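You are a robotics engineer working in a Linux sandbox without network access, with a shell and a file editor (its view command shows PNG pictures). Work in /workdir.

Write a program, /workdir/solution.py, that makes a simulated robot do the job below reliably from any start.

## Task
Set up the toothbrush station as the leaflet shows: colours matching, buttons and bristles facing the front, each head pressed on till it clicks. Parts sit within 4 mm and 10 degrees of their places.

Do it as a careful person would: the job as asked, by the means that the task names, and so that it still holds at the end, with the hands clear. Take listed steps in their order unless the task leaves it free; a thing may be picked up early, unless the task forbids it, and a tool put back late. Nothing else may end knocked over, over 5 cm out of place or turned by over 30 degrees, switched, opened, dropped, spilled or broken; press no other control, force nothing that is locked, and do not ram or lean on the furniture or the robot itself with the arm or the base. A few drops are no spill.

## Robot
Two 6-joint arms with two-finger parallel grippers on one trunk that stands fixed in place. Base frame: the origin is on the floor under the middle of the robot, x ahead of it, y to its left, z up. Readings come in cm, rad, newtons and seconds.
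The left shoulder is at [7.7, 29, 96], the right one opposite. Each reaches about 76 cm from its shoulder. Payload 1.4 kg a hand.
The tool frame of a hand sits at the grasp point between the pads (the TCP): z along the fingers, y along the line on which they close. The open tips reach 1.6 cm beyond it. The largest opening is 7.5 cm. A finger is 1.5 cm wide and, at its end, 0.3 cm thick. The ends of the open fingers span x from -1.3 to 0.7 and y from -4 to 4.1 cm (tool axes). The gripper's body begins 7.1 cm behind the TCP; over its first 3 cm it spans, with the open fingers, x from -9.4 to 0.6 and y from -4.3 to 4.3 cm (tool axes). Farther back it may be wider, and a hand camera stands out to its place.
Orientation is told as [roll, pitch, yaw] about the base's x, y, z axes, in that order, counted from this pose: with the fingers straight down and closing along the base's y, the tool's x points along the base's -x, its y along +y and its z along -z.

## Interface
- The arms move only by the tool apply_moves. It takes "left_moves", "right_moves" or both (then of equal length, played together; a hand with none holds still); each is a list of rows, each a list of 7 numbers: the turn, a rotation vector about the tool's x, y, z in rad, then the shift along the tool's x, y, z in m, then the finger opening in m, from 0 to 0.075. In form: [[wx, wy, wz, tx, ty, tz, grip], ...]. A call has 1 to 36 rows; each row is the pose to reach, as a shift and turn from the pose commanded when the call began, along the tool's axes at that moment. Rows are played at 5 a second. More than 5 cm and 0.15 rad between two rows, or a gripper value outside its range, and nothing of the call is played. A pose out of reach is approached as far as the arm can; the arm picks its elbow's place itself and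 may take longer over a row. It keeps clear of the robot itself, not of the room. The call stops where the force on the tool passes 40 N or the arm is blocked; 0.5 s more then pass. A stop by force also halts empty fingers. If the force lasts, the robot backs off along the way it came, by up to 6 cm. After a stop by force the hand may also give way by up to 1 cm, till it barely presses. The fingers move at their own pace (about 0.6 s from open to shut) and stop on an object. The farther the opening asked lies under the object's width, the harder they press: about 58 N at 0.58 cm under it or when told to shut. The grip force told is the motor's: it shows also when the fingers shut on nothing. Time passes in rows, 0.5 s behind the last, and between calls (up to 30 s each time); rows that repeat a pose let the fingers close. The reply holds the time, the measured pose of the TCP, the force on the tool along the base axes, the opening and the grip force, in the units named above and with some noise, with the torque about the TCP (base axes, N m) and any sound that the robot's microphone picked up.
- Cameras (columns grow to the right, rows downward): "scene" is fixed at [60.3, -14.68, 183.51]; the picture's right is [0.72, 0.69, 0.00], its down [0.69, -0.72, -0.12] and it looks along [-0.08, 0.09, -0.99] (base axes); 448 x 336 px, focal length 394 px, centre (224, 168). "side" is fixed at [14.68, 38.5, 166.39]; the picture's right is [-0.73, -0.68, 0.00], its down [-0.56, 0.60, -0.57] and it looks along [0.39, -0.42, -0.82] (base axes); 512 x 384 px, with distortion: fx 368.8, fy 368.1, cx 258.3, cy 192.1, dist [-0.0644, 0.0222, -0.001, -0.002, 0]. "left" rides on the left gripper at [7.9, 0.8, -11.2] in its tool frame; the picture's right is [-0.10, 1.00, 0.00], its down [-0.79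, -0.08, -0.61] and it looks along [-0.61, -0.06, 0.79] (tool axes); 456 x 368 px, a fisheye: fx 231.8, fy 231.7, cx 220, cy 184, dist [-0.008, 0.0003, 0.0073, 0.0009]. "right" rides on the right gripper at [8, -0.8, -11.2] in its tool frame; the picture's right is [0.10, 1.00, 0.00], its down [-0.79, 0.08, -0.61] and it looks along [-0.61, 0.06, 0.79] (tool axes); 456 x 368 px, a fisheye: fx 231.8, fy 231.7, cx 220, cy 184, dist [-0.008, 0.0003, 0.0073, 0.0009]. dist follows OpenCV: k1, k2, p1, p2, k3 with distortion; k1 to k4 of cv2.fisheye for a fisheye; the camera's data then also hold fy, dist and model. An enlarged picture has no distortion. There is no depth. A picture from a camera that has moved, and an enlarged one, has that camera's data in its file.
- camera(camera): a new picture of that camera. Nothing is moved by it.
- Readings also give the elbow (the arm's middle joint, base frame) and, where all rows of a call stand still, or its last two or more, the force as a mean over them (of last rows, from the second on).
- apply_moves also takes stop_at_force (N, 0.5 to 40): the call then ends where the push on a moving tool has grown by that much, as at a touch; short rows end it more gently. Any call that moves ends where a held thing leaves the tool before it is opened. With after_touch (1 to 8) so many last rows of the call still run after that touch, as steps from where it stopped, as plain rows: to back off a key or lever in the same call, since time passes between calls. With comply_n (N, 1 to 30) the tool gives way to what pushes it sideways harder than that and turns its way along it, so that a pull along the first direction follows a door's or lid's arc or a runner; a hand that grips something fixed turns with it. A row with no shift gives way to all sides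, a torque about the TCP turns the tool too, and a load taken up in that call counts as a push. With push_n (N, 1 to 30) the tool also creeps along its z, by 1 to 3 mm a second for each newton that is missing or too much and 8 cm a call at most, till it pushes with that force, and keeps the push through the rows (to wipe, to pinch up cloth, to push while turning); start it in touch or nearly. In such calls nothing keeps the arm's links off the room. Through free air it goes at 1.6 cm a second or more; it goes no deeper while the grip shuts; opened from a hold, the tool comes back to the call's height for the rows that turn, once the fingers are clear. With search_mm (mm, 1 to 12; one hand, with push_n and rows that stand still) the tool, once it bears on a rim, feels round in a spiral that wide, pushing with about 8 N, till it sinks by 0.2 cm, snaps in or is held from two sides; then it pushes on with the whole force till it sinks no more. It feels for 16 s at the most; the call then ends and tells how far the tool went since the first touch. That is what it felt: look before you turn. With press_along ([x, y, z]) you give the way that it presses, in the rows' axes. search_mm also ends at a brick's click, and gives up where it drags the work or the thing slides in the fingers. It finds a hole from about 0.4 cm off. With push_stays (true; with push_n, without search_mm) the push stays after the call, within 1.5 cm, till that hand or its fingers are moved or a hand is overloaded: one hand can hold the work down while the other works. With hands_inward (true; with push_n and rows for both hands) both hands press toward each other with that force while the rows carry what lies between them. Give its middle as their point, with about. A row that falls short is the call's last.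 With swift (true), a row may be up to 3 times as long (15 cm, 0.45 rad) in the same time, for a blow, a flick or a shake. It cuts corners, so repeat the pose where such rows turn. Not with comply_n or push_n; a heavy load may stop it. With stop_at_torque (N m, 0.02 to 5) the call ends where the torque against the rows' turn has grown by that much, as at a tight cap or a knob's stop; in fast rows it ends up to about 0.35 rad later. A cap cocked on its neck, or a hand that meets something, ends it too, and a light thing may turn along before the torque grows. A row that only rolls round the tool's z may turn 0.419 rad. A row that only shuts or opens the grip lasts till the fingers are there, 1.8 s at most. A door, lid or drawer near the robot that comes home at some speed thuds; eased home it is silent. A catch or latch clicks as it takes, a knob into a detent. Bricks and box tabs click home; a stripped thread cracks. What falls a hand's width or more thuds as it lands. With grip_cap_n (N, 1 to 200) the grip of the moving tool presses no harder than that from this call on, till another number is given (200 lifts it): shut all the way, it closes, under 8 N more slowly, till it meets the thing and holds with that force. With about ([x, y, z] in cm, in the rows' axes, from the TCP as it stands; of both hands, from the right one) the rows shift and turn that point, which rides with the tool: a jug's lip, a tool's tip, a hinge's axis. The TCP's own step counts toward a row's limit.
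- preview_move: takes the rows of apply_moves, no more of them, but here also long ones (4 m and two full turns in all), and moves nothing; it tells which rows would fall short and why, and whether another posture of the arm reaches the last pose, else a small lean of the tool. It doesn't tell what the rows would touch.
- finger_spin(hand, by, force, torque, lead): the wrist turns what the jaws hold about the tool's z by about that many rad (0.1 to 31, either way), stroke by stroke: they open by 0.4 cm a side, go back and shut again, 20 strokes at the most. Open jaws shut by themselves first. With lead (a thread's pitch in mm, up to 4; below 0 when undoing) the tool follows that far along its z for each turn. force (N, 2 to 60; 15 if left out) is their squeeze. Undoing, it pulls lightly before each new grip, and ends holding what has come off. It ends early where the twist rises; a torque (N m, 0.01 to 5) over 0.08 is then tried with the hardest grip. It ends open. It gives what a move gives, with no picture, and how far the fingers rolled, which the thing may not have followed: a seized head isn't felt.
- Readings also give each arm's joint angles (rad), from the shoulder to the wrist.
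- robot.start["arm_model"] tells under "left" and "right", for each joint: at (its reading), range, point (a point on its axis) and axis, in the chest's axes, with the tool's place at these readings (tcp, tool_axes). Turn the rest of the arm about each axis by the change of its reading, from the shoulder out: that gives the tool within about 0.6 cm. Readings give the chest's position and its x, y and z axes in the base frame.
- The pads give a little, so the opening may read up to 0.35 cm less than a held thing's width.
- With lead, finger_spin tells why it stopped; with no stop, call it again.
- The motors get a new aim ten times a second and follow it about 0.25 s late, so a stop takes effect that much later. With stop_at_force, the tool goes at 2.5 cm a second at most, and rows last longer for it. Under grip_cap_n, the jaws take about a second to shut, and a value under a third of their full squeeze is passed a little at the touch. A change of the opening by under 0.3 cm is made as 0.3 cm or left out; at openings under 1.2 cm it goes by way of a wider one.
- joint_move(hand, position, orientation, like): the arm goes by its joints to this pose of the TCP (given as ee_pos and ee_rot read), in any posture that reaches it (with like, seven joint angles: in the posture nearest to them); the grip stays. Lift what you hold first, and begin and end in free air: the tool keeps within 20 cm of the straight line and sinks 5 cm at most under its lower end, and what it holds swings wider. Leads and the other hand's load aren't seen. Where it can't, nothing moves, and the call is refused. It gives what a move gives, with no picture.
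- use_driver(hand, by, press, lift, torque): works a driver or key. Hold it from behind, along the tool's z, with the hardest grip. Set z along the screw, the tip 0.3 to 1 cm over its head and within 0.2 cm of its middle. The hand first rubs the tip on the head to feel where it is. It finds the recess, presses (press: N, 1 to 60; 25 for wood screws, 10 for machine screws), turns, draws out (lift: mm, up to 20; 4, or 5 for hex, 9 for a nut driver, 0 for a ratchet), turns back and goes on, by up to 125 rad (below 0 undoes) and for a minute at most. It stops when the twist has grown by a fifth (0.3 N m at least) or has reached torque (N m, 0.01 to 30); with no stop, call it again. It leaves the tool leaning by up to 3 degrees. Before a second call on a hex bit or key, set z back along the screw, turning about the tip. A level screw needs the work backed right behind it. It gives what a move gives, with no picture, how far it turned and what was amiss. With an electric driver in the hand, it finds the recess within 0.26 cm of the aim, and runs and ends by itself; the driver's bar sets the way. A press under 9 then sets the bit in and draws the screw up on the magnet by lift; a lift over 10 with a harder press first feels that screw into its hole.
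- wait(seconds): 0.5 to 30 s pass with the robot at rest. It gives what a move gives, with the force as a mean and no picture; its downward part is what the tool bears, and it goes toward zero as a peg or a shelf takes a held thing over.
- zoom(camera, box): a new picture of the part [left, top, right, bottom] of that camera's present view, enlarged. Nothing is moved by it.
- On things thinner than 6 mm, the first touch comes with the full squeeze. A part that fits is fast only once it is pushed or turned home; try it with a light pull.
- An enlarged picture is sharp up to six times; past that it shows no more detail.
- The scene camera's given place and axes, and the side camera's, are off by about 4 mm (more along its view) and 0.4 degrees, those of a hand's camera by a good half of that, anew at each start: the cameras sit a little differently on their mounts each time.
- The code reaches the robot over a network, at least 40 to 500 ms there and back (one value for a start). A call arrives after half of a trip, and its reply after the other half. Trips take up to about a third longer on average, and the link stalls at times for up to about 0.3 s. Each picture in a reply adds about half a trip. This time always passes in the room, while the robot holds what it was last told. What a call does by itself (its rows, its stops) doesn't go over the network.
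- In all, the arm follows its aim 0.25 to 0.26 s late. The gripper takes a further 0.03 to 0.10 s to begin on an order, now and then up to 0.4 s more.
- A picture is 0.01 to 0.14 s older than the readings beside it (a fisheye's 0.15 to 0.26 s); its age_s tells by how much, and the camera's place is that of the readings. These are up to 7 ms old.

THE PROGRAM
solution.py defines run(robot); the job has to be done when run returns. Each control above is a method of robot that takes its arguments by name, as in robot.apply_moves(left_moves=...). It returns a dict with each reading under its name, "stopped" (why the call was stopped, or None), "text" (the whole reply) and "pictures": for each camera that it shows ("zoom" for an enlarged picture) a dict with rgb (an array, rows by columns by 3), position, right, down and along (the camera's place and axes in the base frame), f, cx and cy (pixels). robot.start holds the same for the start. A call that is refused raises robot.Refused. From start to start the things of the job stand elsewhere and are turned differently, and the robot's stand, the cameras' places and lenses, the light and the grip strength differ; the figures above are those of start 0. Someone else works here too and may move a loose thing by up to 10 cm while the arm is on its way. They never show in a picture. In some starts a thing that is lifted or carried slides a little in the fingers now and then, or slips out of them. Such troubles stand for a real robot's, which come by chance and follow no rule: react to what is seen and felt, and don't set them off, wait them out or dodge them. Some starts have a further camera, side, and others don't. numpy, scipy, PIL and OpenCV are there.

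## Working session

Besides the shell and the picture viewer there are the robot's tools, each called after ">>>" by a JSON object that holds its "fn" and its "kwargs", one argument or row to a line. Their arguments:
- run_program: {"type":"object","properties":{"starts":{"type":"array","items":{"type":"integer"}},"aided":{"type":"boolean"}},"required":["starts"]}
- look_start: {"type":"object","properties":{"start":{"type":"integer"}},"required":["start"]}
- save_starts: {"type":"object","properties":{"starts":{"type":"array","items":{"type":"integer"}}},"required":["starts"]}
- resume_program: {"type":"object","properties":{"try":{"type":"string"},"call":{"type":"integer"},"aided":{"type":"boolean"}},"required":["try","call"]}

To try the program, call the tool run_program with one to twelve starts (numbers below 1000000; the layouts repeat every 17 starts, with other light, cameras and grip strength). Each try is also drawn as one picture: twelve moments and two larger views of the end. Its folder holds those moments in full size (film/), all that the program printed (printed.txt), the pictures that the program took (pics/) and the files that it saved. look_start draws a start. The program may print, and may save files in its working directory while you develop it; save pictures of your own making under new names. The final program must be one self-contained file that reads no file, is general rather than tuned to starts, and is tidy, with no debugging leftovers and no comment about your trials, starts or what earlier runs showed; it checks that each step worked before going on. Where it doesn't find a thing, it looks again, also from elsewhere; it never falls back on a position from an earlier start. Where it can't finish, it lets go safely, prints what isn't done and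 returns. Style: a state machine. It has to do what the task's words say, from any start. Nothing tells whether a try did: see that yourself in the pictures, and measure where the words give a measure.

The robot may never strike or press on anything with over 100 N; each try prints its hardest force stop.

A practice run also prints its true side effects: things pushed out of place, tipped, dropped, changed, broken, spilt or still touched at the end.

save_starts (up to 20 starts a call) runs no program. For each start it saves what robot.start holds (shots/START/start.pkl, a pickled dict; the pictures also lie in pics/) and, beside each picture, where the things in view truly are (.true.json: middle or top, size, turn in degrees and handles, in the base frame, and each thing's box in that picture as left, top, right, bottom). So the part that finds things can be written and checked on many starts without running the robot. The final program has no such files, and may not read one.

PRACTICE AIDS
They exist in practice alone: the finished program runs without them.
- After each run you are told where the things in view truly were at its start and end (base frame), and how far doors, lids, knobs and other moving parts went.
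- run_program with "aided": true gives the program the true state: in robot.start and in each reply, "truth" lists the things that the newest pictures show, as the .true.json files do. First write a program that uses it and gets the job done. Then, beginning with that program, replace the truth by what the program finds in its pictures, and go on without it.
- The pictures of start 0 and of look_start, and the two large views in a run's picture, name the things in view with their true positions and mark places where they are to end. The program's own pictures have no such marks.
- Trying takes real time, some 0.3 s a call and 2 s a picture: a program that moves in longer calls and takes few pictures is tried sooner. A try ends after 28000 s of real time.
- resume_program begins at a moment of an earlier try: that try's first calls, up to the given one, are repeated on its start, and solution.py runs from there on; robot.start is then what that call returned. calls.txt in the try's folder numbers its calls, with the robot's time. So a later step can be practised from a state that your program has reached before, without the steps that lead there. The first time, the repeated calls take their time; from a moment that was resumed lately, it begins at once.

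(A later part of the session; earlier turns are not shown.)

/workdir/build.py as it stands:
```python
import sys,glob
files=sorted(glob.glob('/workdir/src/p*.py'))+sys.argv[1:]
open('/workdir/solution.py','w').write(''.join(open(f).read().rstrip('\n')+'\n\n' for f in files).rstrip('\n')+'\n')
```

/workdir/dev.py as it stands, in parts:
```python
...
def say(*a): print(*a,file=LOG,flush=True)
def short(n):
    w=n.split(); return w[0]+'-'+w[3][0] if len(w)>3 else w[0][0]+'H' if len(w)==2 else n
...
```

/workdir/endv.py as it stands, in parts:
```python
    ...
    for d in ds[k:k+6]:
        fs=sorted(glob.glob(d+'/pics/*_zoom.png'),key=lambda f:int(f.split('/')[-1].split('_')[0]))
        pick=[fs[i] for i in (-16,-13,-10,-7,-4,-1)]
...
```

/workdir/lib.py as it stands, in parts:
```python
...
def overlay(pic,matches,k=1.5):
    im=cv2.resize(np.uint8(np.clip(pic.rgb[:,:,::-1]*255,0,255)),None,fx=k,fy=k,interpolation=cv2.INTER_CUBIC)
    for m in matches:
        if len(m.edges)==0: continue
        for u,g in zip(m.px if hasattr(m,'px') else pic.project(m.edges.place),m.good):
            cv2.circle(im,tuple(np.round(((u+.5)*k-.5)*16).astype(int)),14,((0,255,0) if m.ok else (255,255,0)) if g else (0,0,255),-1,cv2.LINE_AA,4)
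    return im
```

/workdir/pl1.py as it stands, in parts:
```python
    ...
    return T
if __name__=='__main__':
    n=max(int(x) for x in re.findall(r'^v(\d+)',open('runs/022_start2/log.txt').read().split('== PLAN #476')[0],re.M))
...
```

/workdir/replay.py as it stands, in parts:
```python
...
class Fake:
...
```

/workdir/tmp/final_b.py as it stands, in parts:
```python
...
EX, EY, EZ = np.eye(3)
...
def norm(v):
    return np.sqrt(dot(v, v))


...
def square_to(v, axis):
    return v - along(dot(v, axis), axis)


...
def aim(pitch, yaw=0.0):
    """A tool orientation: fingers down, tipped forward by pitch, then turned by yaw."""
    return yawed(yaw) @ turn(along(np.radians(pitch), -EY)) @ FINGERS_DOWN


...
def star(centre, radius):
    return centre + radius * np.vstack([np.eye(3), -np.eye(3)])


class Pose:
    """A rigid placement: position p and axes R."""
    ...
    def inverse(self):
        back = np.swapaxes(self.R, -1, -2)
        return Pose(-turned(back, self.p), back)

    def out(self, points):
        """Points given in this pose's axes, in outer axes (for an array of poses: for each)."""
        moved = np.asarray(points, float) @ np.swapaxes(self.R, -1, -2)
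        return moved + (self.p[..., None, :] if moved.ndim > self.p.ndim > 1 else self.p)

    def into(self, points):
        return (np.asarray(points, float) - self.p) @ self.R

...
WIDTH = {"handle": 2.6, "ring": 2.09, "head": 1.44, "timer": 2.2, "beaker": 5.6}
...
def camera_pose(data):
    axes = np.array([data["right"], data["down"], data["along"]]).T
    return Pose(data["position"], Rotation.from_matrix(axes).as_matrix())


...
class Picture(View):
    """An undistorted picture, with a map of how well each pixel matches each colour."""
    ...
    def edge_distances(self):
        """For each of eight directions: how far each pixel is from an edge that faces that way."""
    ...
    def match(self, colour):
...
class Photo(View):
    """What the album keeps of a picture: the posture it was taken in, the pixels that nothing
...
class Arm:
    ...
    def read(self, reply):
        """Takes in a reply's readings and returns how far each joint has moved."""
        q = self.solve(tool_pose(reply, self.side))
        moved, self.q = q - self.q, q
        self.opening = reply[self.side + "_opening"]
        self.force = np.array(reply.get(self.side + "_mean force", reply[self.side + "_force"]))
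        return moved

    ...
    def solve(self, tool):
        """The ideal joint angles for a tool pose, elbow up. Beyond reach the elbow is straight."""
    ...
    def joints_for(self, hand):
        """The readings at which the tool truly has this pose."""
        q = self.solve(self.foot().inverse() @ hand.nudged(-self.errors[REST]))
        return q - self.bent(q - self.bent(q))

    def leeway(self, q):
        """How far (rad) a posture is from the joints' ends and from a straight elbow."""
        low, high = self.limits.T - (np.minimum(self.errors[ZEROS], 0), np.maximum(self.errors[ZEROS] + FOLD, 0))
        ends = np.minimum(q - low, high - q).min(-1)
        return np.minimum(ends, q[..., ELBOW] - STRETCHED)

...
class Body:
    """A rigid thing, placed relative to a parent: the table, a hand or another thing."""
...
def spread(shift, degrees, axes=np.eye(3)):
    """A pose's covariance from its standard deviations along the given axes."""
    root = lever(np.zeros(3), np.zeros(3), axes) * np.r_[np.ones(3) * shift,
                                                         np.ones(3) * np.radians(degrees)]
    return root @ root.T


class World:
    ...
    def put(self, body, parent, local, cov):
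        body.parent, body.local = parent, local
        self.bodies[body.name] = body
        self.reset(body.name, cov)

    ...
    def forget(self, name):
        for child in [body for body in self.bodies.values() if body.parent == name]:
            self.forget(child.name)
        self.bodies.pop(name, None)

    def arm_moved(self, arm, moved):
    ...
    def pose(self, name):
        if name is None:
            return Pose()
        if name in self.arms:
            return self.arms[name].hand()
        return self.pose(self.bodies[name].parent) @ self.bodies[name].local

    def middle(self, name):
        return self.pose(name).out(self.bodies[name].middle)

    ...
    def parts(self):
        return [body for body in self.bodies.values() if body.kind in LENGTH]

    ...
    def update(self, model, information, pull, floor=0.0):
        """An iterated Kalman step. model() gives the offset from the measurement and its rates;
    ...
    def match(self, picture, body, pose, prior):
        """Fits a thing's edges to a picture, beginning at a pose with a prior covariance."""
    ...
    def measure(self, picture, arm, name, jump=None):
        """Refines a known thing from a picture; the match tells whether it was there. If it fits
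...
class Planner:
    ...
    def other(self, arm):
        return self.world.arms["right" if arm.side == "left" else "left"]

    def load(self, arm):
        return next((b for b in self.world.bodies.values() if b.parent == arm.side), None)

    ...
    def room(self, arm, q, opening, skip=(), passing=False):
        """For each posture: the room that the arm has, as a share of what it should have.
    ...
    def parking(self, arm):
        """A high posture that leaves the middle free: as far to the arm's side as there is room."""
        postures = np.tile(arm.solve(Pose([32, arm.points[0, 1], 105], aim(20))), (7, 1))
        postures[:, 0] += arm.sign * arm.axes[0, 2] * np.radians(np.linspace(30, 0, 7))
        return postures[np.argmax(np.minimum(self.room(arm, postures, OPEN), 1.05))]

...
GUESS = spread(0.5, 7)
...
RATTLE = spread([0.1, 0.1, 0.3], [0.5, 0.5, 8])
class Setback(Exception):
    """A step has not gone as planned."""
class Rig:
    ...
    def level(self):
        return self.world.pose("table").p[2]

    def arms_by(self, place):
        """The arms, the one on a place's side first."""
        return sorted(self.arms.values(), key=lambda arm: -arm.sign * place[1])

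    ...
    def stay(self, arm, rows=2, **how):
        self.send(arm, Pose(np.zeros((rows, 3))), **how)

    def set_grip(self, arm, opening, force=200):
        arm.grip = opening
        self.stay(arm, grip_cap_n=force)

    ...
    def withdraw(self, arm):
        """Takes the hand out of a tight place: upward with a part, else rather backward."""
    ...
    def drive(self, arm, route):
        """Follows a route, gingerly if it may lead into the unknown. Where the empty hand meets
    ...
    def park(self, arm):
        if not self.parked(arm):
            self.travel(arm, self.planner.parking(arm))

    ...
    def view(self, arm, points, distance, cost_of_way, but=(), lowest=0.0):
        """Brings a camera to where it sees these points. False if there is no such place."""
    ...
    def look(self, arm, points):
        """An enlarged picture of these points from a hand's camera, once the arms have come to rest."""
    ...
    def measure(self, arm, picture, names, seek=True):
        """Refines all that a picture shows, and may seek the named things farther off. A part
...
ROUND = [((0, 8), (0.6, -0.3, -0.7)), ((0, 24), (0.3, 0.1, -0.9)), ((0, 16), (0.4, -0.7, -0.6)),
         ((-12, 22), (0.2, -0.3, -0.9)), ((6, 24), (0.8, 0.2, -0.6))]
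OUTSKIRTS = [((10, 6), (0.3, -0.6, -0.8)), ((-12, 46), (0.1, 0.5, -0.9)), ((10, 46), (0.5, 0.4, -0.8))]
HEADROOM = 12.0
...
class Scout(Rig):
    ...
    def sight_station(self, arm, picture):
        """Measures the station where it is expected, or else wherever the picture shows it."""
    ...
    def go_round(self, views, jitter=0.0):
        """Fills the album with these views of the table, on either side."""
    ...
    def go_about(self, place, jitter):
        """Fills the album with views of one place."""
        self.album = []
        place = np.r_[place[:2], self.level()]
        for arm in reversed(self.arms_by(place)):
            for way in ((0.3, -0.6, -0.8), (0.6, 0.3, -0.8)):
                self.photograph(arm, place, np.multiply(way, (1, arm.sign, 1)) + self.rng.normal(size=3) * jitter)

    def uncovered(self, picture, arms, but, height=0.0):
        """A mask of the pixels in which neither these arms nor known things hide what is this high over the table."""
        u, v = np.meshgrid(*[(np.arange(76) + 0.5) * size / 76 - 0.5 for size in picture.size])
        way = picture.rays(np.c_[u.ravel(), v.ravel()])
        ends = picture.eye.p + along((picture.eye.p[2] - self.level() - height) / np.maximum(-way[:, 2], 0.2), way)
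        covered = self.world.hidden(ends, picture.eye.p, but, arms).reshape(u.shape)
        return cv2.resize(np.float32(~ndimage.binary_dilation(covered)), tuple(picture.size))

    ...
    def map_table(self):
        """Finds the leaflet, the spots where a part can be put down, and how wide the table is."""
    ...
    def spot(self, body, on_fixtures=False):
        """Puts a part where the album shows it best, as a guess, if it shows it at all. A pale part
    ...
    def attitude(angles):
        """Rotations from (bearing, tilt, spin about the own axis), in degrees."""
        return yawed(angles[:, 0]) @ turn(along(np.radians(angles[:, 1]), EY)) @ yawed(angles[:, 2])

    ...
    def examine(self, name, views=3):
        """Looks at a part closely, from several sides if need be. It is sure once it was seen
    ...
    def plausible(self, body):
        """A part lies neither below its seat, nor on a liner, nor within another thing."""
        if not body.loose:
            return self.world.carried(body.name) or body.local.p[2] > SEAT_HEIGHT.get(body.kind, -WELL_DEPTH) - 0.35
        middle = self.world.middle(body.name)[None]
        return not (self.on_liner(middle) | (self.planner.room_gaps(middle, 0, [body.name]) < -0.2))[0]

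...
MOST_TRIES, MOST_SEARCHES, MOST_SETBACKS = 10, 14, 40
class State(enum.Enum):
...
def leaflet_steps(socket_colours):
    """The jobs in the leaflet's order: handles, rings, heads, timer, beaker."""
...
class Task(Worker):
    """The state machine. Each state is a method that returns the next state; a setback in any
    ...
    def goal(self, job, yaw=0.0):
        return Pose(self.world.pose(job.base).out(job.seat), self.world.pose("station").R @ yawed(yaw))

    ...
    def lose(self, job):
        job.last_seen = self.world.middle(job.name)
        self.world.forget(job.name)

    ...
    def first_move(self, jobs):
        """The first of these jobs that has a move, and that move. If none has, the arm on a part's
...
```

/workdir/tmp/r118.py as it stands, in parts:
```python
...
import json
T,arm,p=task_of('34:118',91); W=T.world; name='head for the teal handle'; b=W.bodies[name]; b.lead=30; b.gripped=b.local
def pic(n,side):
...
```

```bash
cd /workdir && cat > raw.py <<'EOF'
# offline task from the plain pictures of a run without dev logs
from pl1 import *
import json
def raw_pic(T,d,n,side=None):
    data=json.load(open('%s/pics/%03d_zoom.json'%(d,n))); data['rgb']=cv2.imread('%s/pics/%03d_zoom.png'%(d,n))[:,:,::-1].copy()
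    eye=camera_pose(data); c=[]
    for a in T.arms.values():
        q=a.solve(eye@a.mount.inverse()); c.append((abs(q[0])+0.3*abs(q[5])+10*(a.leeway(q)<0),a,q))
    _,arm,q=min(c,key=lambda x:x[0]) if side is None else [x for x in c if x[1].side==side][0]
    T.world.arm_moved(arm,q-arm.q); arm.q=q
    o=T.planner.other(arm); q=T.planner.parking(o); T.world.arm_moved(o,q-o.q); o.q=q
    p=Picture(data,arm.gains); p.eye=T.world.eye(arm); return arm,p
def raw_task(d,start,survey):
    T=Task(Fake(pickle.load(open('shots/%d/start.pkl'%start,'rb')))); W=T.world
    for n,side in survey:
        arm,p=raw_pic(T,d,n,side); ok=T.sight_station(arm,p)
        if 'station' in W.bodies and n>15: T.album.append(Photo(p,arm,T.uncovered(p,T.arms.values(),list(W.bodies))))
    T.map_table(); T.steps=leaflet_steps(W.bodies['station'].colour); T.jobs=sum(T.steps,[])
    return T
def numbers(d): return sorted(int(f.split('/')[-1].split('_')[0]) for f in glob.glob(d+'/pics/*_zoom.png'))
if __name__=='__main__':
    d='runs/041_start161'; ns=numbers(d); print(ns[:30])
    sv=[(ns[1],'left'),(ns[3],'right')]+[(n,'right') for n in ns[4:14]]+[(n,'left') for n in ns[14:24]]
    T=raw_task(d,161,sv); W=T.world
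    for j in sorted(T.jobs,key=lambda j:-WIDTH[j.kind]): T.spot(j.part)
    for j in T.steps[0]+T.steps[1]:
        W.put(j.part,j.base,W.pose(j.base).inverse()@T.goal(j),RATTLE); j.part.sure=True; j.part.lead=30
    for b in W.bodies.values(): print(b.name,W.middle(b.name))
    print(T.planner.sides)
    T.album=[]
    for b in W.bodies.values(): b.sure=True
    W.forget('head for the teal handle') 
    pickle.dump((snapshot:=dict(arms={h:(a.q.copy(),a.errors.copy(),a.opening) for h,a in W.arms.items()},cov=W.cov,slots=dict(W.slots),bodies=[(b.name,b.kind,b.colour,b.parent,b.local.p.copy(),b.local.R.copy(),b.sure) for b in W.bodies.values()])),open('tmp/snap161.pkl','wb'))
EOF
python3 raw.py
```

```text
[5, 6, 11, 12, 15, 16, 20, 21, 25, 26, 30, 31, 35, 36, 41, 42, 45, 46, 51, 52, 55, 56, 60, 61, 66, 70, 74, 79, 83, 86]
table [ 0.    0.   73.59]
board [57.7  -1.66 74.77]
station [56.69 -1.63 77.79]
leaflet [74.3  -5.65 73.57]
beaker [ 64.75 -34.31  79.83]
teal handle [57.3   8.77 83.94]
pink handle [57.29  3.57 83.94]
yellow handle [57.29 -1.63 83.94]
timer [ 44.19 -29.34  78.36]
ring for the teal handle [57.3   8.77 89.69]
ring for the pink handle [57.29  3.57 89.69]
ring for the yellow handle [57.29 -1.63 89.69]
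head for the teal handle [ 51.63 -26.65  78.87]
head for the pink handle [ 57.44 -26.75  78.21]
head for the yellow handle [ 63.45 -26.71  78.46]
[np.float64(-55.65525066537431), np.float64(52.34787075191876)]
```

```bash
cd /workdir && cat >> raw.py <<'EOF'
def t161():
    T=Task(Fake(pickle.load(open('shots/161/start.pkl','rb')))); W=T.world; snap=pickle.load(open('tmp/snap161.pkl','rb'))
    for h,(q,e,o) in snap['arms'].items(): T.arms[h].q,T.arms[h].errors,T.arms[h].opening=q,e,2.6
    W.cov=snap['cov']; W.slots=snap['slots']; W.bodies={}
    T.steps=leaflet_steps([b[2] for b in snap['bodies'] if b[0]=='station'][0]); T.jobs=sum(T.steps,[]); parts={j.name:j.part for j in T.jobs}
    for name,kind,colour,parent,p,R,sure in snap['bodies']:
        b=parts.get(name) or Body(name,kind,SHAPES[kind](colour),colour); b.parent,b.local,b.sure,b.lead=parent,Pose(p,R),sure,30; W.bodies[name]=b
    T.planner.sides=[-55.6,52.3]
    return T
EOF
cat > cr1.py <<'EOF'
from raw import *
import time
T=t161(); W=T.world; d='runs/041_start161'; b=T.steps[2][0].part; S=W.pose('station')
ims=[]
for n in (737,759,762,576,596,667):
    arm,p=raw_pic(T,d,n); T.sight_station(arm,p); p.eye=W.eye(arm); best=None; t=time.time()
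    for spin in range(0,360,45):
        pose=Pose(W.pose('station').out([-3.1,-11,0.5]),T.attitude(np.array([[12,97,spin]]))[0])@Pose(-b.middle)
        m=W.match(p,b,pose,GUESS)
        print(n,arm.side,spin,'q%.2f fit %d/%d/%d ok %d clear %d merit %.0f'%(m.quality,m.fitted,m.count,len(m.edges),m.ok,m.clear,m.merit),m.middle and W.pose('station').into(m.middle.p),m.middle and m.middle.axis)
        if best is None or m.merit>best.merit: best=m
    print(time.time()-t,p.grain)
    im=overlay(p,[best]); e=np.uint8(255*(p.edge_distances.min(0)==0)); ims.append(np.vstack([cv2.resize(im,(456,456)),np.dstack([e]*3)]))
cv2.imwrite('tmp/m.png',cv2.resize(np.hstack(ims),None,fx=0.66,fy=0.66,interpolation=cv2.INTER_AREA))
EOF
python3 cr1.py
```

```text
737 left 0 q0.65 fit 75/116/116 ok 1 clear 0 merit 5 [ -3.4  -10.76   0.66] [ 0.99  0.06 -0.14]
737 left 45 q0.88 fit 84/95/95 ok 1 clear 1 merit 68 [ -3.43 -10.73   0.7 ] [ 0.99  0.06 -0.14]
737 left 90 q0.82 fit 83/101/101 ok 1 clear 1 merit 79 [ -2.91 -11.11   0.21] [ 0.99  0.11 -0.08]
737 left 135 q0.92 fit 91/99/99 ok 1 clear 1 merit 101 [ -3.38 -10.73   0.68] [ 0.99  0.07 -0.13]
737 left 180 q0.87 fit 83/95/95 ok 1 clear 1 merit 82 [ -3.41 -10.76   0.66] [ 0.99  0.06 -0.14]
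737 left 225 q0.79 fit 77/98/98 ok 1 clear 1 merit 56 [ -3.41 -10.75   0.67] [ 0.99  0.06 -0.14]
737 left 270 q0.76 fit 84/110/110 ok 1 clear 1 merit 37 [ -3.38 -10.73   0.69] [ 0.99  0.07 -0.13]
737 left 315 q0.71 fit 83/117/117 ok 1 clear 1 merit 15 [ -3.4  -10.71   0.71] [ 0.99  0.08 -0.12]
0.5399196147918701 0.004642935
759 right 0 q0.65 fit 71/109/109 ok 1 clear 0 merit -0 [ -3.5  -10.74   0.86] [ 1.    0.06 -0.02]
759 right 45 q0.64 fit 70/109/109 ok 1 clear 0 merit 19 [ -3.77 -10.79   0.98] [ 1.    0.07 -0.05]
759 right 90 q0.93 fit 78/84/84 ok 1 clear 1 merit 89 [ -3.77 -10.79   0.98] [ 1.    0.07 -0.05]
759 right 135 q0.75 fit 72/96/96 ok 1 clear 1 merit 68 [ -3.73 -10.78   0.96] [ 1.    0.07 -0.04]
759 right 180 q0.87 fit 79/91/91 ok 1 clear 1 merit 82 [ -3.46 -10.73   0.85] [ 1.    0.05 -0.01]
759 right 225 q0.69 fit 66/95/95 ok 1 clear 1 merit 32 [ -3.38 -10.71   0.81] [ 1.    0.05 -0.01]
759 right 270 q0.76 fit 77/101/101 ok 1 clear 1 merit 32 [ -3.8 -10.8   1. ] [ 1.    0.07 -0.05]
759 right 315 q0.84 fit 71/85/85 ok 1 clear 1 merit 31 [ -3.76 -10.79   0.98] [ 1.    0.07 -0.05]
0.4710350036621094 0.005393451
762 right 0 q0.70 fit 64/91/91 ok 1 clear 1 merit 23 [ -3.72 -10.85   1.09] [ 1.    0.04 -0.03]
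762 right 45 q0.74 fit 71/96/96 ok 1 clear 1 merit 46 [ -3.72 -10.77   1.03] [ 0.99  0.08 -0.06]
762 right 90 q0.88 fit 80/91/91 ok 1 clear 1 merit 80 [ -3.73 -10.81   1.06] [ 1.    0.07 -0.05]
762 right 135 q0.87 fit 78/90/90 ok 1 clear 1 merit 75 [ -3.72 -10.78   1.04] [ 1.    0.04 -0.03]
762 right 180 q0.84 fit 72/86/86 ok 1 clear 1 merit 68 [ -3.72 -10.73   1.01] [ 0.99  0.08 -0.06]
762 right 225 q0.84 fit 73/87/87 ok 1 clear 1 merit 62 [ -3.71 -10.8    1.05] [ 1.    0.02 -0.02]
762 right 270 q0.77 fit 72/94/94 ok 1 clear 1 merit 45 [ -3.72 -10.63   0.94] [ 0.99  0.1  -0.07]
762 right 315 q0.78 fit 73/93/93 ok 1 clear 1 merit 41 [ -3.72 -10.65   0.96] [ 1.    0.08 -0.06]
0.4916858673095703 0.0049271137
576 right 0 q0.71 fit 44/62/62 ok 1 clear 1 merit 18 [ -3.59 -10.72   0.49] [ 0.99  0.07 -0.12]
576 right 45 q0.91 fit 43/47/47 ok 1 clear 1 merit 68 [ -3.62 -10.73   0.72] [ 1.    0.07 -0.06]
576 right 90 q0.95 fit 55/58/58 ok 1 clear 1 merit 84 [ -3.64 -10.73   0.84] [ 1.    0.07 -0.02]
576 right 135 q0.93 fit 55/59/59 ok 1 clear 1 merit 82 [ -3.68 -10.73   0.92] [ 1.    0.07 -0.02]
576 right 180 q0.85 fit 47/55/55 ok 1 clear 1 merit 53 [ -3.64 -10.74   0.9 ] [ 1.    0.06 -0.  ]
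576 right 225 q0.82 fit 46/56/56 ok 1 clear 1 merit 22 [ -3.65 -10.73   0.82] [ 1.    0.07 -0.04]
576 right 270 q0.83 fit 48/58/58 ok 1 clear 1 merit 21 [ -3.65 -10.74   0.91] [ 1.    0.07 -0.01]
576 right 315 q0.96 fit 45/47/47 ok 1 clear 1 merit 29 [ -3.65 -10.74   0.86] [ 1.    0.07 -0.02]
0.3186187744140625 0.0055497056
596 right 0 q0.32 fit 12/37/37 ok 0 clear 0 merit -4 [ -3.33 -11.22   0.11] [ 0.92  0.36 -0.18]
596 right 45 q0.62 fit 33/53/53 ok 1 clear 0 merit 23 [ -3.63 -10.73   0.89] [ 1.    0.07 -0.06]
596 right 90 q0.95 fit 52/55/55 ok 1 clear 1 merit 70 [ -3.72 -10.98   1.18] [ 1.    0.04 -0.03]
596 right 135 q0.86 fit 32/37/37 ok 1 clear 1 merit 40 [ -3.72 -10.69   0.85] [ 0.98  0.14 -0.13]
596 right 180 q0.87 fit 34/39/39 ok 1 clear 1 merit 30 [ -3.66 -10.55   0.69] [ 0.97  0.18 -0.18]
596 right 225 q0.81 fit 34/42/42 ok 1 clear 1 merit 20 [ -3.63 -10.72   0.89] [ 0.99  0.1  -0.09]
596 right 270 q0.77 fit 36/47/47 ok 1 clear 1 merit 4 [ -3.75 -10.63   0.78] [ 0.99  0.12 -0.11]
596 right 315 q0.73 fit 37/51/51 ok 1 clear 1 merit 7 [ -3.8  -10.82   1.  ] [ 1.    0.07 -0.05]
0.337787389755249 0.005904368
667 right 0 q0.60 fit 33/55/55 ok 1 clear 0 merit 26 [ -3.29 -10.51   0.67] [ 0.98  0.15 -0.13]
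667 right 45 q0.72 fit 38/53/53 ok 1 clear 1 merit 46 [ -3.6  -10.62   0.81] [ 1.    0.06 -0.04]
667 right 90 q1.00 fit 42/42/42 ok 1 clear 1 merit 58 [ -3.57 -10.61   0.79] [ 1.    0.05 -0.03]
667 right 135 q0.87 fit 34/39/39 ok 1 clear 1 merit 31 [ -3.4  -10.44   0.59] [ 0.96  0.2  -0.19]
667 right 180 q0.90 fit 43/48/48 ok 1 clear 1 merit 29 [ -3.62 -10.69   0.91] [ 1.    0.04 -0.01]
667 right 225 q0.85 fit 41/48/48 ok 1 clear 1 merit 25 [ -3.66 -10.76   0.97] [ 1.    0.02 -0.01]
667 right 270 q0.89 fit 47/53/53 ok 1 clear 1 merit 31 [ -3.56 -10.62   0.81] [ 1.    0.04 -0.02]
667 right 315 q0.77 fit 41/53/53 ok 1 clear 1 merit 17 [ -3.73 -10.49   0.78] [ 0.99  0.14 -0.09]
0.3443741798400879 0.0050641587
```

View /workdir/tmp/m.png

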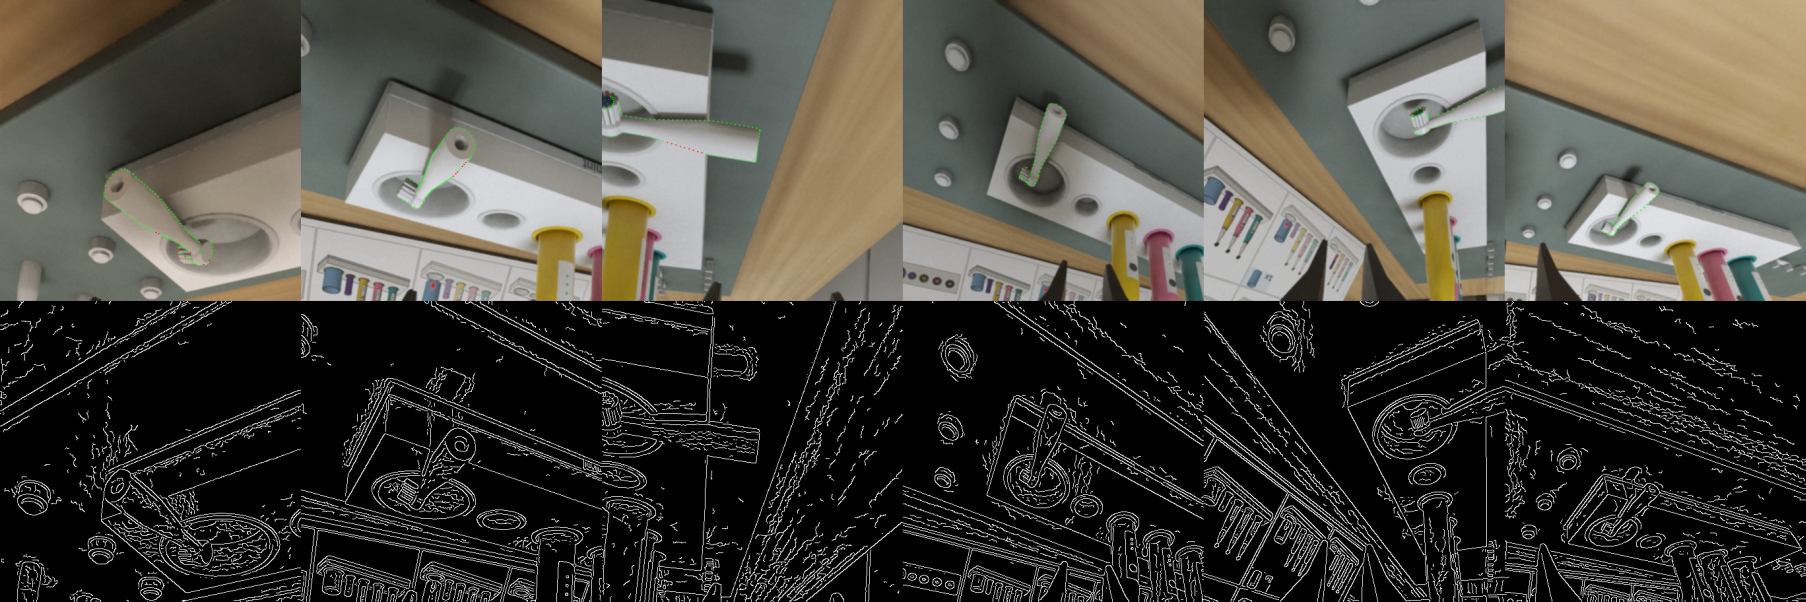

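```bash
cd /workdir && cat > cr2.py <<'EOF'
from raw import *
T=t161(); W=T.world; d='runs/041_start161'
rows=[]
for n in (575,576,596,657,667):
    arm,p=raw_pic(T,d,n); col=[np.uint8(np.clip(p.rgb[:,:,::-1]*255,0,255))]
    sh=np.log(p.rgb.mean(2)+0.05)
    def grad(s):
        g=cv2.GaussianBlur(sh,(0,0),s); return np.stack([cv2.Sobel(g,cv2.CV_32F,k,1-k)/8 for k in(1,0)],-1)
    fine,coarse=grad(0.5),grad(2.5); g=fine-coarse
    for gg,th in ((fine,0.015),(g,0.008)):
        e=cv2.Canny(np.int16(1e4*gg[...,0]),np.int16(1e4*gg[...,1]),1e4*th,1.6e4*th,L2gradient=True); col.append(np.dstack([e]*3))
    rows.append(np.vstack(col))
cv2.imwrite('tmp/m.png',cv2.resize(np.hstack(rows),None,fx=0.8,fy=0.8,interpolation=cv2.INTER_AREA))
EOF
python3 cr2.py
```

```text
(no output)
```

View /workdir/tmp/m.png

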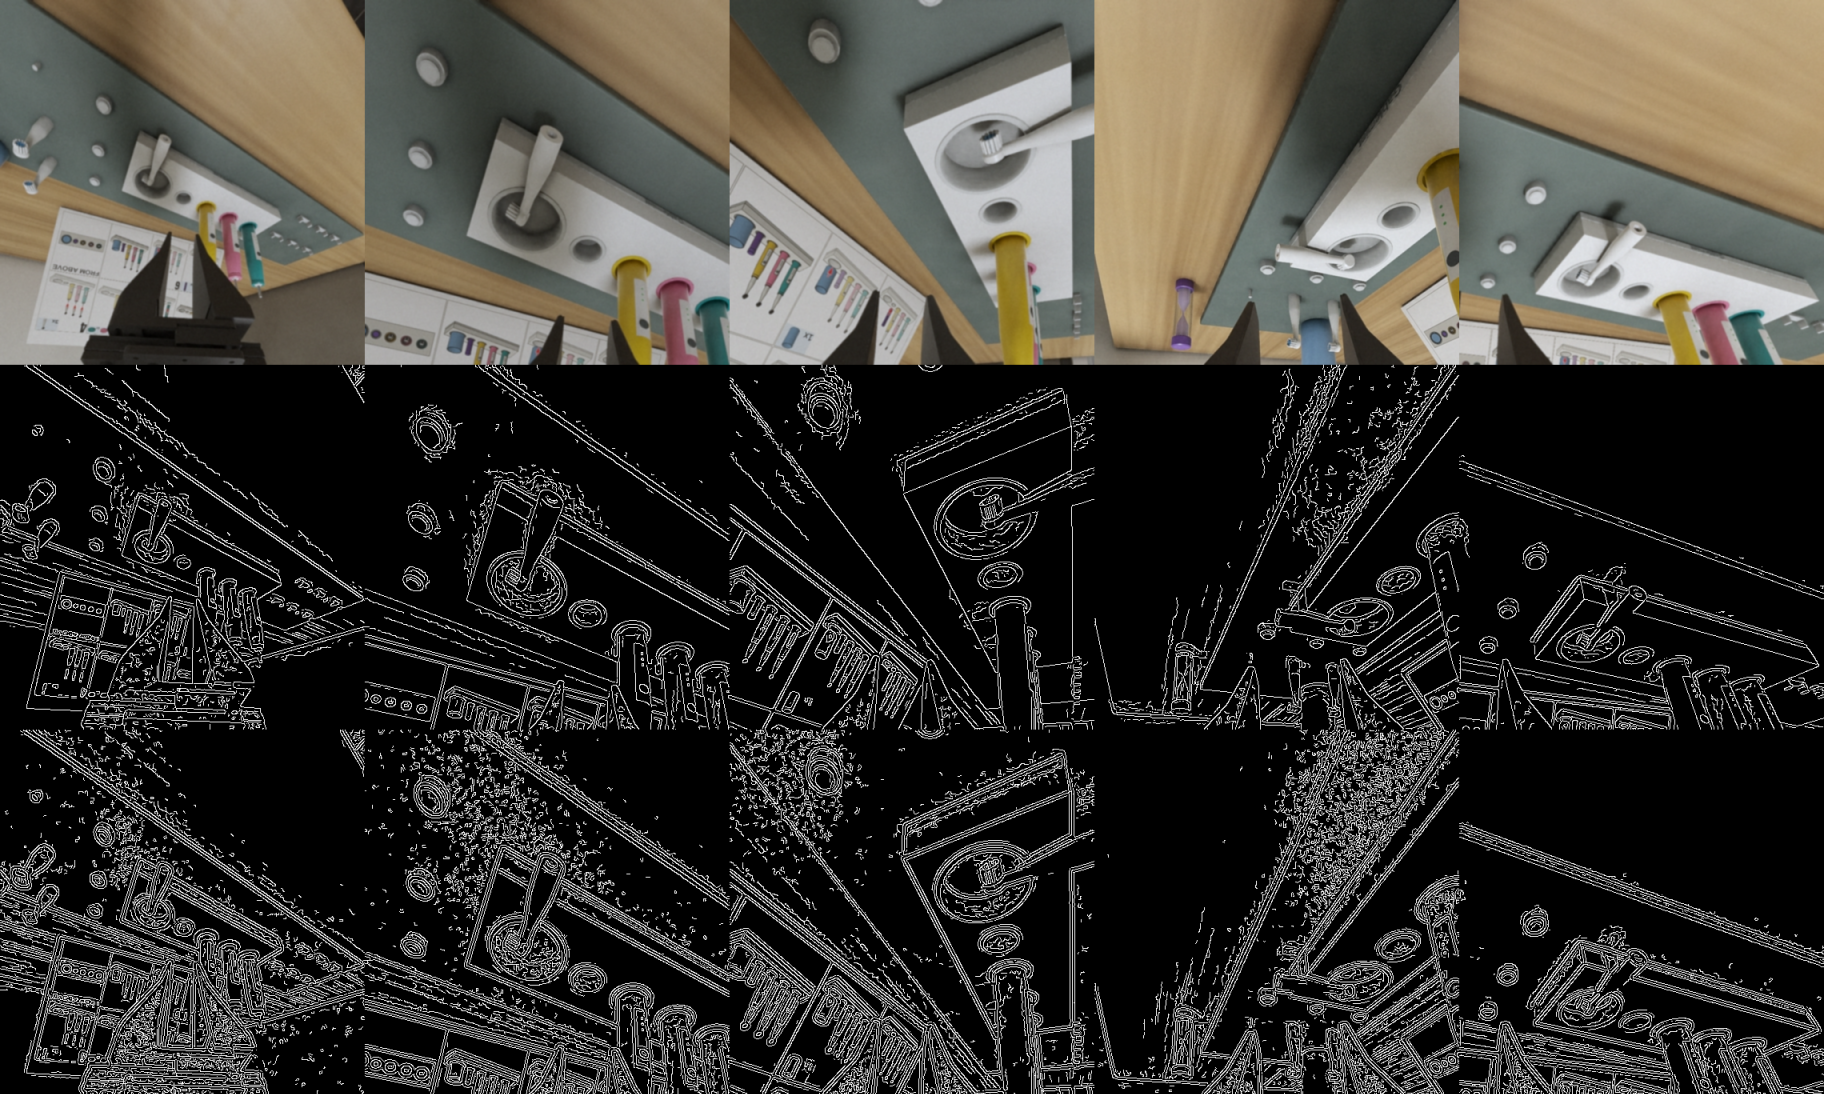

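```bash
cd /workdir && cat > xcream.py <<'EOF'
MOST_SETBACKS=30; MOST_TRIES=30; EVENTS=11
X={'n':0,'rng':None,'log':[]}
_steps=leaflet_steps
_survey0=Task.survey
def _sv(self):
    r=_survey0(self); X['rng']=np.random.default_rng(int(1000*abs(self.robot.start['left_ee_pos'][0])+100*abs(self.robot.start['right_ee_pos'][1])))
    X['sides']=self.planner.sides; say('sides',self.planner.sides)
    self.jobs=[j for j in self.jobs if j.kind!='ring']; self.steps[1]=[]; return r
Task.survey=_sv
def drop(self):
    job,arm,W,rng=self.job,self.arm,self.world,X['rng']; S=W.pose('station'); b=job.part
    for _ in range(300):
        high=rng.random()<0.12
        at=S.out([rng.uniform(-3.5,3.5),rng.uniform(-13,12 if high or rng.random()<0.5 else -2),0])
        R=aim(rng.uniform(0,70),rng.uniform(-70,70)); P=Pose(R=R)@b.local; low=(P.out(b.skin)[:,2]).min()
        hand=Pose(at-square_to(P.out(b.middle),EZ)+(-low+(rng.uniform(5,18) if high else rng.uniform(1.6,4.5)))*EZ,R)
        q=arm.joints_for(hand)
        if arm.leeway(q)>0.1 and self.planner.room(arm,q[None],3.2,passing=True)[0]>0.7:
            route=self.planner.route(arm,q,arm.opening)
            if route is not None: break
    else: raise Setback('no drop pose')
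    self.drive(arm,route); X['n']+=1; say('   INJECTED',short(job.name),'at',S.into(W.middle(job.name)),W.pose(job.name).axis)
    self.lose(job)
    try: self.set_grip(arm,3.2)
    except Setback: pass
    self.stay(arm,4); self.withdraw(arm); job.dropped=True; return State.CHOOSE
_carry0,_stage0,_search0,_plan0=Task.carry,Task.stage,Task.search,Task.plan
Task.carry=lambda self: drop(self) if self.job.kind=='head' else _carry0(self)
Task.stage=lambda self: drop(self) if self.job.kind=='head' else _stage0(self)
def _pl(self):
    if X.get('last') is not None and X['last'].name in self.world.bodies:
        j=X['last']; m=self.first_move([j]); say('   MOVE',X['n'],short(j.name),bool(m)); X['log'][-1]['move']=bool(m); X['last']=None
        for a in self.arms.values(): a.venture=0
        pickle.dump(X['log'],open('events.pkl','wb'))
    if X['n']>=EVENTS: return State.FINISH
    return _plan0(self)
Task.plan=_pl
def give_up(self,job):
    self.jobs.remove(job); self.steps[2].remove(job); self.world.forget(job.name)
    return State.CHOOSE if self.steps[2] else State.FINISH
def _se(self):
    job,W=self.job,self.world; b=job.part
    if not getattr(job,'dropped',False):
        if job.kind=='head' and job.searches>3: return give_up(self,job)
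        return _search0(self)
    job.dropped=False; ev=dict(n=X['n'],name=job.name,sides=X['sides'],albums=[]); X['log'].append(ev)
    for f in [lambda:self.go_about(job.last_seen,0.06)]+[lambda:self.go_round(ROUND+OUTSKIRTS,0.04)]*(X['n']%6==1):
        first=STATE['pic']+1; f(); ev['albums'].append(list(range(first,STATE['pic']+1)))
    self.album=[]
    for a in self.arms.values(): self.park(a)
    T=self.robot.camera(camera='scene')['truth']; T=T['things'] if isinstance(T,dict) else T; S=W.pose('station')
    for t in T:
        if t['name']=='toothbrush station': STATE['st']=np.array(t['centre'])+(0,0,1.5)
    others=[S.into(W.middle(p.name)) for p in W.parts() if p.kind=='head']
    c=[(np.array(t['centre'])-STATE['st'],t) for t in T if t['name']=='brush head']
    c=[x for x in c if all(norm(x[0]-o)>1.0 for o in others+X.get('gone',[]))]
    if not c or c[0][0][2]<-6: say('   EVENT',X['n'],'gone'); return give_up(self,job)
    at,t=c[0]; ev.update(at=at,tilt=t['tilt'],yaw=t['yaw']); mid=S.out(at)
    arm=self.arms_by(mid)[0]; best=None
    if self.view(arm,star(mid,2),22,lambda way:5*(way[:,2]+0.9)**2,['station','board'],self.level()+HEADROOM):
        p=self.look(arm,star(mid,6.5)); self.measure(arm,p,['station']); mid=W.pose('station').out(at)
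        for bearing in range(0,360,15) if 8<t['tilt']<172 else (0,):
            for spin in (0,120,240):
                m=W.match(p,b,Pose(mid,self.attitude(np.array([[bearing,t['tilt'],spin+bearing]]))[0])@Pose(-b.middle),spread(0.25,5))
                if m.ok and (best is None or m.merit>best.merit): best=m
    if best:
        b.sure=False; W.put(b,'table',W.pose('table').inverse()@best.middle@Pose(-b.middle),spread(0.2,3)+spread(0,[0,0,60],best.middle.R)); ok=self.examine(job.name)
        P=W.pose('station').inverse()@W.pose(job.name); ev.update(p=P.p,R=P.R,sure=ok,plausible=self.plausible(b))
    say('   EVENT',X['n'],short(job.name),at,'tilt',t['tilt'],best and ('sure',ok,'err',P.out(b.middle)-at,'axis',P.axis))
    pickle.dump(X['log'],open('events.pkl','wb'))
    if not best or not ok: X['gone']=X.get('gone',[])+[at]; return give_up(self,job)
    X['last']=job; return State.CHOOSE
Task.search=_se
EOF
python3 build.py dev.py xcream.py && python3 -c "import ast;ast.parse(open('solution.py').read())"
```

```text
(no output)
```

>>> {"fn": "run_program", "kwargs": {
  "starts": [8,0,5,10],
  "aided": true
}}

```text
start 8: the program ran to its end; ended at 2258 s after 1057 calls; force stops 0; side effects: none; picture: runs/043_start8/film.png
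truly, at the start (base frame, cm): toothbrush handle middle [58.0, 26.4, 77.0], turned -90.0 degrees; name ring middle [52.0, -19.5, 76.5], turned -90.0 degrees; toothbrush handle middle [58.0, 20.2, 77.0], turned -90.0 degrees; name ring middle [64.0, -19.5, 76.5], turned -90.0 degrees; toothbrush handle middle [58.0, 32.6, 77.0], turned -90.0 degrees; name ring middle [58.0, -19.5, 76.5], turned -90.0 degrees; sand timer middle [44.5, -29.0, 78.3], turned 19.0 degrees; rinsing beaker middle [65.6, -34.2, 79.6], turned 5.0 degrees; brush head middle [63.8, -26.0, 78.9], turned -80.0 degrees; brush head middle [57.8, -26.0, 78.9], turned -98.0 degrees; brush head middle [51.8, -26.0, 78.9], turned -86.0 degrees; toothbrush station middle [57.0, -1.0, 76.7], turned -90.0 degrees; toothbrush board middle [58.0, -1.0, 75.4], turned -90.0 degrees
truly, at the end (base frame, cm): toothbrush handle middle [57.6, 9.4, 84.3], turned -90.0 degrees; name ring middle [52.0, -19.5, 76.5], turned -90.0 degrees; toothbrush handle middle [57.7, 4.2, 84.3], turned -89.0 degrees; name ring middle [64.0, -19.5, 76.5], turned -90.0 degrees; toothbrush handle middle [57.7, -0.8, 84.3], turned -89.0 degrees; name ring middle [58.0, -19.5, 76.5], turned -90.0 degrees; sand timer middle [44.5, -29.0, 78.3], turned 19.0 degrees; rinsing beaker middle [65.6, -34.2, 79.6], turned 5.0 degrees; brush head middle [58.6, -12.7, 78.1], turned 54.0 degrees; brush head middle [59.5, -9.8, 78.5], turned -171.0 degrees; brush head middle [56.0, -9.9, 78.9], turned 7.0 degrees; bathroom door middle [10.0, 66.9, 99.9], turned to 0.0 degrees (shut 0.0, open 100.0)
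truly, parts that move: bathroom door turns from 0 (shut) to 100 (open) degrees: 0 at the start, 0 to 0 on the way, 0 at the end
Setback: the head for the teal handle is not where it was
Setback: the fingers did not shut on the head for the teal handle
Setback: the fingers did not shut on the head for the teal handle
Setback: the fingers did not shut on the head for the teal handle
Not done: timer, beaker

start 0: the program ran to its end; ended at 1922 s after 944 calls; force stops 0; side effects: none; picture: runs/043_start0/film.png
truly, at the start (base frame, cm): toothbrush handle middle [53.0, 26.4, 77.0], turned -90.0 degrees; name ring middle [47.0, -19.5, 76.5], turned -90.0 degrees; toothbrush handle middle [53.0, 20.2, 77.0], turned -90.0 degrees; name ring middle [59.0, -19.5, 76.5], turned -90.0 degrees; toothbrush handle middle [53.0, 32.6, 77.0], turned -90.0 degrees; name ring middle [53.0, -19.5, 76.5], turned -90.0 degrees; sand timer middle [64.8, -32.9, 78.3], turned -176.0 degrees; rinsing beaker middle [49.3, -31.9, 79.6], turned -19.0 degrees; brush head middle [58.8, -26.0, 78.9], turned -80.0 degrees; brush head middle [52.8, -26.0, 78.9], turned -98.0 degrees; brush head middle [46.8, -26.0, 78.9], turned -86.0 degrees; toothbrush station middle [52.0, -1.0, 76.7], turned -90.0 degrees; toothbrush board middle [53.0, -1.0, 75.4], turned -90.0 degrees
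truly, at the end (base frame, cm): toothbrush handle middle [52.5, 9.5, 84.3], turned -91.0 degrees; name ring middle [47.0, -19.5, 76.5], turned -90.0 degrees; toothbrush handle middle [52.6, 4.2, 84.3], turned -90.0 degrees; name ring middle [59.0, -19.5, 76.5], turned -90.0 degrees; toothbrush handle middle [52.6, -0.8, 84.3], turned -91.0 degrees; name ring middle [53.0, -19.5, 76.5], turned -90.0 degrees; sand timer middle [64.8, -32.9, 78.3], turned -176.0 degrees; rinsing beaker middle [49.3, -31.9, 79.6], turned -19.0 degrees; brush head middle [53.4, -5.7, 79.0], turned -57.0 degrees; brush head middle [53.5, -9.7, 78.2], turned 18.0 degrees; brush head middle [51.9, -11.9, 78.0], turned -96.0 degrees; bathroom door middle [5.0, 66.9, 99.9], turned to 0.0 degrees (shut 0.0, open 100.0)
truly, parts that move: bathroom door turns from 0 (shut) to 100 (open) degrees: 0 at the start, 0 to 0 on the way, 0 at the end
Setback: stopped in row 7 (left hand): the held thing left the tool; the commanded pose is now the measured one
Not done: head for the teal handle, head for the pink handle, head for the yellow handle, timer, beaker

start 5: the program ran to its end; ended at 1767 s after 843 calls; force stops 0; side effects: none; picture: runs/043_start5/film.png
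truly, at the start (base frame, cm): toothbrush handle middle [43.0, 36.4, 77.0], turned -90.0 degrees; name ring middle [37.0, -9.5, 76.5], turned -90.0 degrees; toothbrush handle middle [43.0, 30.2, 77.0], turned -90.0 degrees; name ring middle [49.0, -9.5, 76.5], turned -90.0 degrees; toothbrush handle middle [43.0, 42.6, 77.0], turned -90.0 degrees; name ring middle [43.0, -9.5, 76.5], turned -90.0 degrees; sand timer middle [29.3, -24.0, 78.3], turned 11.0 degrees; rinsing beaker middle [36.8, -23.9, 79.6], turned 150.0 degrees; brush head middle [48.8, -16.0, 78.9], turned -80.0 degrees; brush head middle [42.8, -16.0, 78.9], turned -98.0 degrees; brush head middle [36.8, -16.0, 78.9], turned -86.0 degrees; toothbrush station middle [42.0, 9.0, 76.7], turned -90.0 degrees; toothbrush board middle [43.0, 9.0, 75.4], turned -90.0 degrees; toothbrush leaflet middle [69.9, 21.3, 87.3], turned -80.0 degrees
truly, at the end (base frame, cm): toothbrush handle middle [42.6, 19.4, 84.3], turned -91.0 degrees; name ring middle [37.0, -9.5, 76.5], turned -90.0 degrees; toothbrush handle middle [42.7, 14.3, 84.3], turned -91.0 degrees; name ring middle [49.0, -9.5, 76.5], turned -90.0 degrees; toothbrush handle middle [42.7, 9.1, 84.3], turned -91.0 degrees; name ring middle [43.0, -9.5, 76.5], turned -90.0 degrees; sand timer middle [29.3, -24.0, 78.3], turned 11.0 degrees; rinsing beaker middle [36.8, -23.9, 79.6], turned 150.0 degrees; brush head middle [48.8, -16.0, 78.9], turned -80.0 degrees; brush head middle [46.0, -1.2, 78.7], turned -120.0 degrees; brush head middle [42.8, -2.0, 78.3], turned -159.0 degrees; toothbrush station middle [42.0, 9.0, 76.7], turned -90.0 degrees
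Not done: head for the teal handle, head for the pink handle, head for the yellow handle, timer, beaker

start 10: the program ran to its end; ended at 1864 s after 838 calls; force stops 0; side effects: none; picture: runs/043_start10/film.png
truly, at the start (base frame, cm): toothbrush handle middle [48.0, 31.4, 77.0], turned -90.0 degrees; name ring middle [42.0, -14.5, 76.5], turned -90.0 degrees; toothbrush handle middle [48.0, 25.2, 77.0], turned -90.0 degrees; name ring middle [54.0, -14.5, 76.5], turned -90.0 degrees; toothbrush handle middle [48.0, 37.6, 77.0], turned -90.0 degrees; name ring middle [48.0, -14.5, 76.5], turned -90.0 degrees; sand timer middle [51.1, -26.0, 79.5], turned 61.0 degrees; rinsing beaker middle [33.7, -16.7, 78.4], turned 9.0 degrees; brush head middle [53.8, -21.0, 78.9], turned -80.0 degrees; brush head middle [47.8, -21.0, 78.9], turned -98.0 degrees; brush head middle [41.8, -21.0, 78.9], turned -86.0 degrees; toothbrush station middle [47.0, 4.0, 76.7], turned -90.0 degrees; toothbrush board middle [48.0, 4.0, 75.4], turned -90.0 degrees
truly, at the end (base frame, cm): toothbrush handle middle [47.7, 14.5, 84.3], turned -90.0 degrees; name ring middle [42.0, -14.5, 76.5], turned -90.0 degrees; toothbrush handle middle [47.7, 9.2, 84.3], turned -91.0 degrees; name ring middle [54.0, -14.4, 76.5], turned -92.0 degrees; toothbrush handle middle [47.7, 4.1, 84.3], turned -91.0 degrees; name ring middle [48.0, -14.5, 76.5], turned -90.0 degrees; sand timer middle [51.1, -26.0, 79.5], turned 61.0 degrees; rinsing beaker middle [33.7, -16.7, 78.4], turned 9.0 degrees; brush head middle [53.8, -21.0, 78.9], turned -80.0 degrees; brush head middle [48.9, -7.6, 78.8], turned -91.0 degrees; brush head middle [47.7, -4.8, 78.1], turned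 -82.0 degrees; bathroom door middle [0.0, 71.9, 99.9], turned to 0.0 degrees (shut 0.0, open 100.0)
truly, parts that move: bathroom door turns from 0 (shut) to 100 (open) degrees: 0 at the start, 0 to 0 on the way, 0 at the end
Not done: head for the teal handle, head for the pink handle, head for the yellow handle, timer, beaker
```

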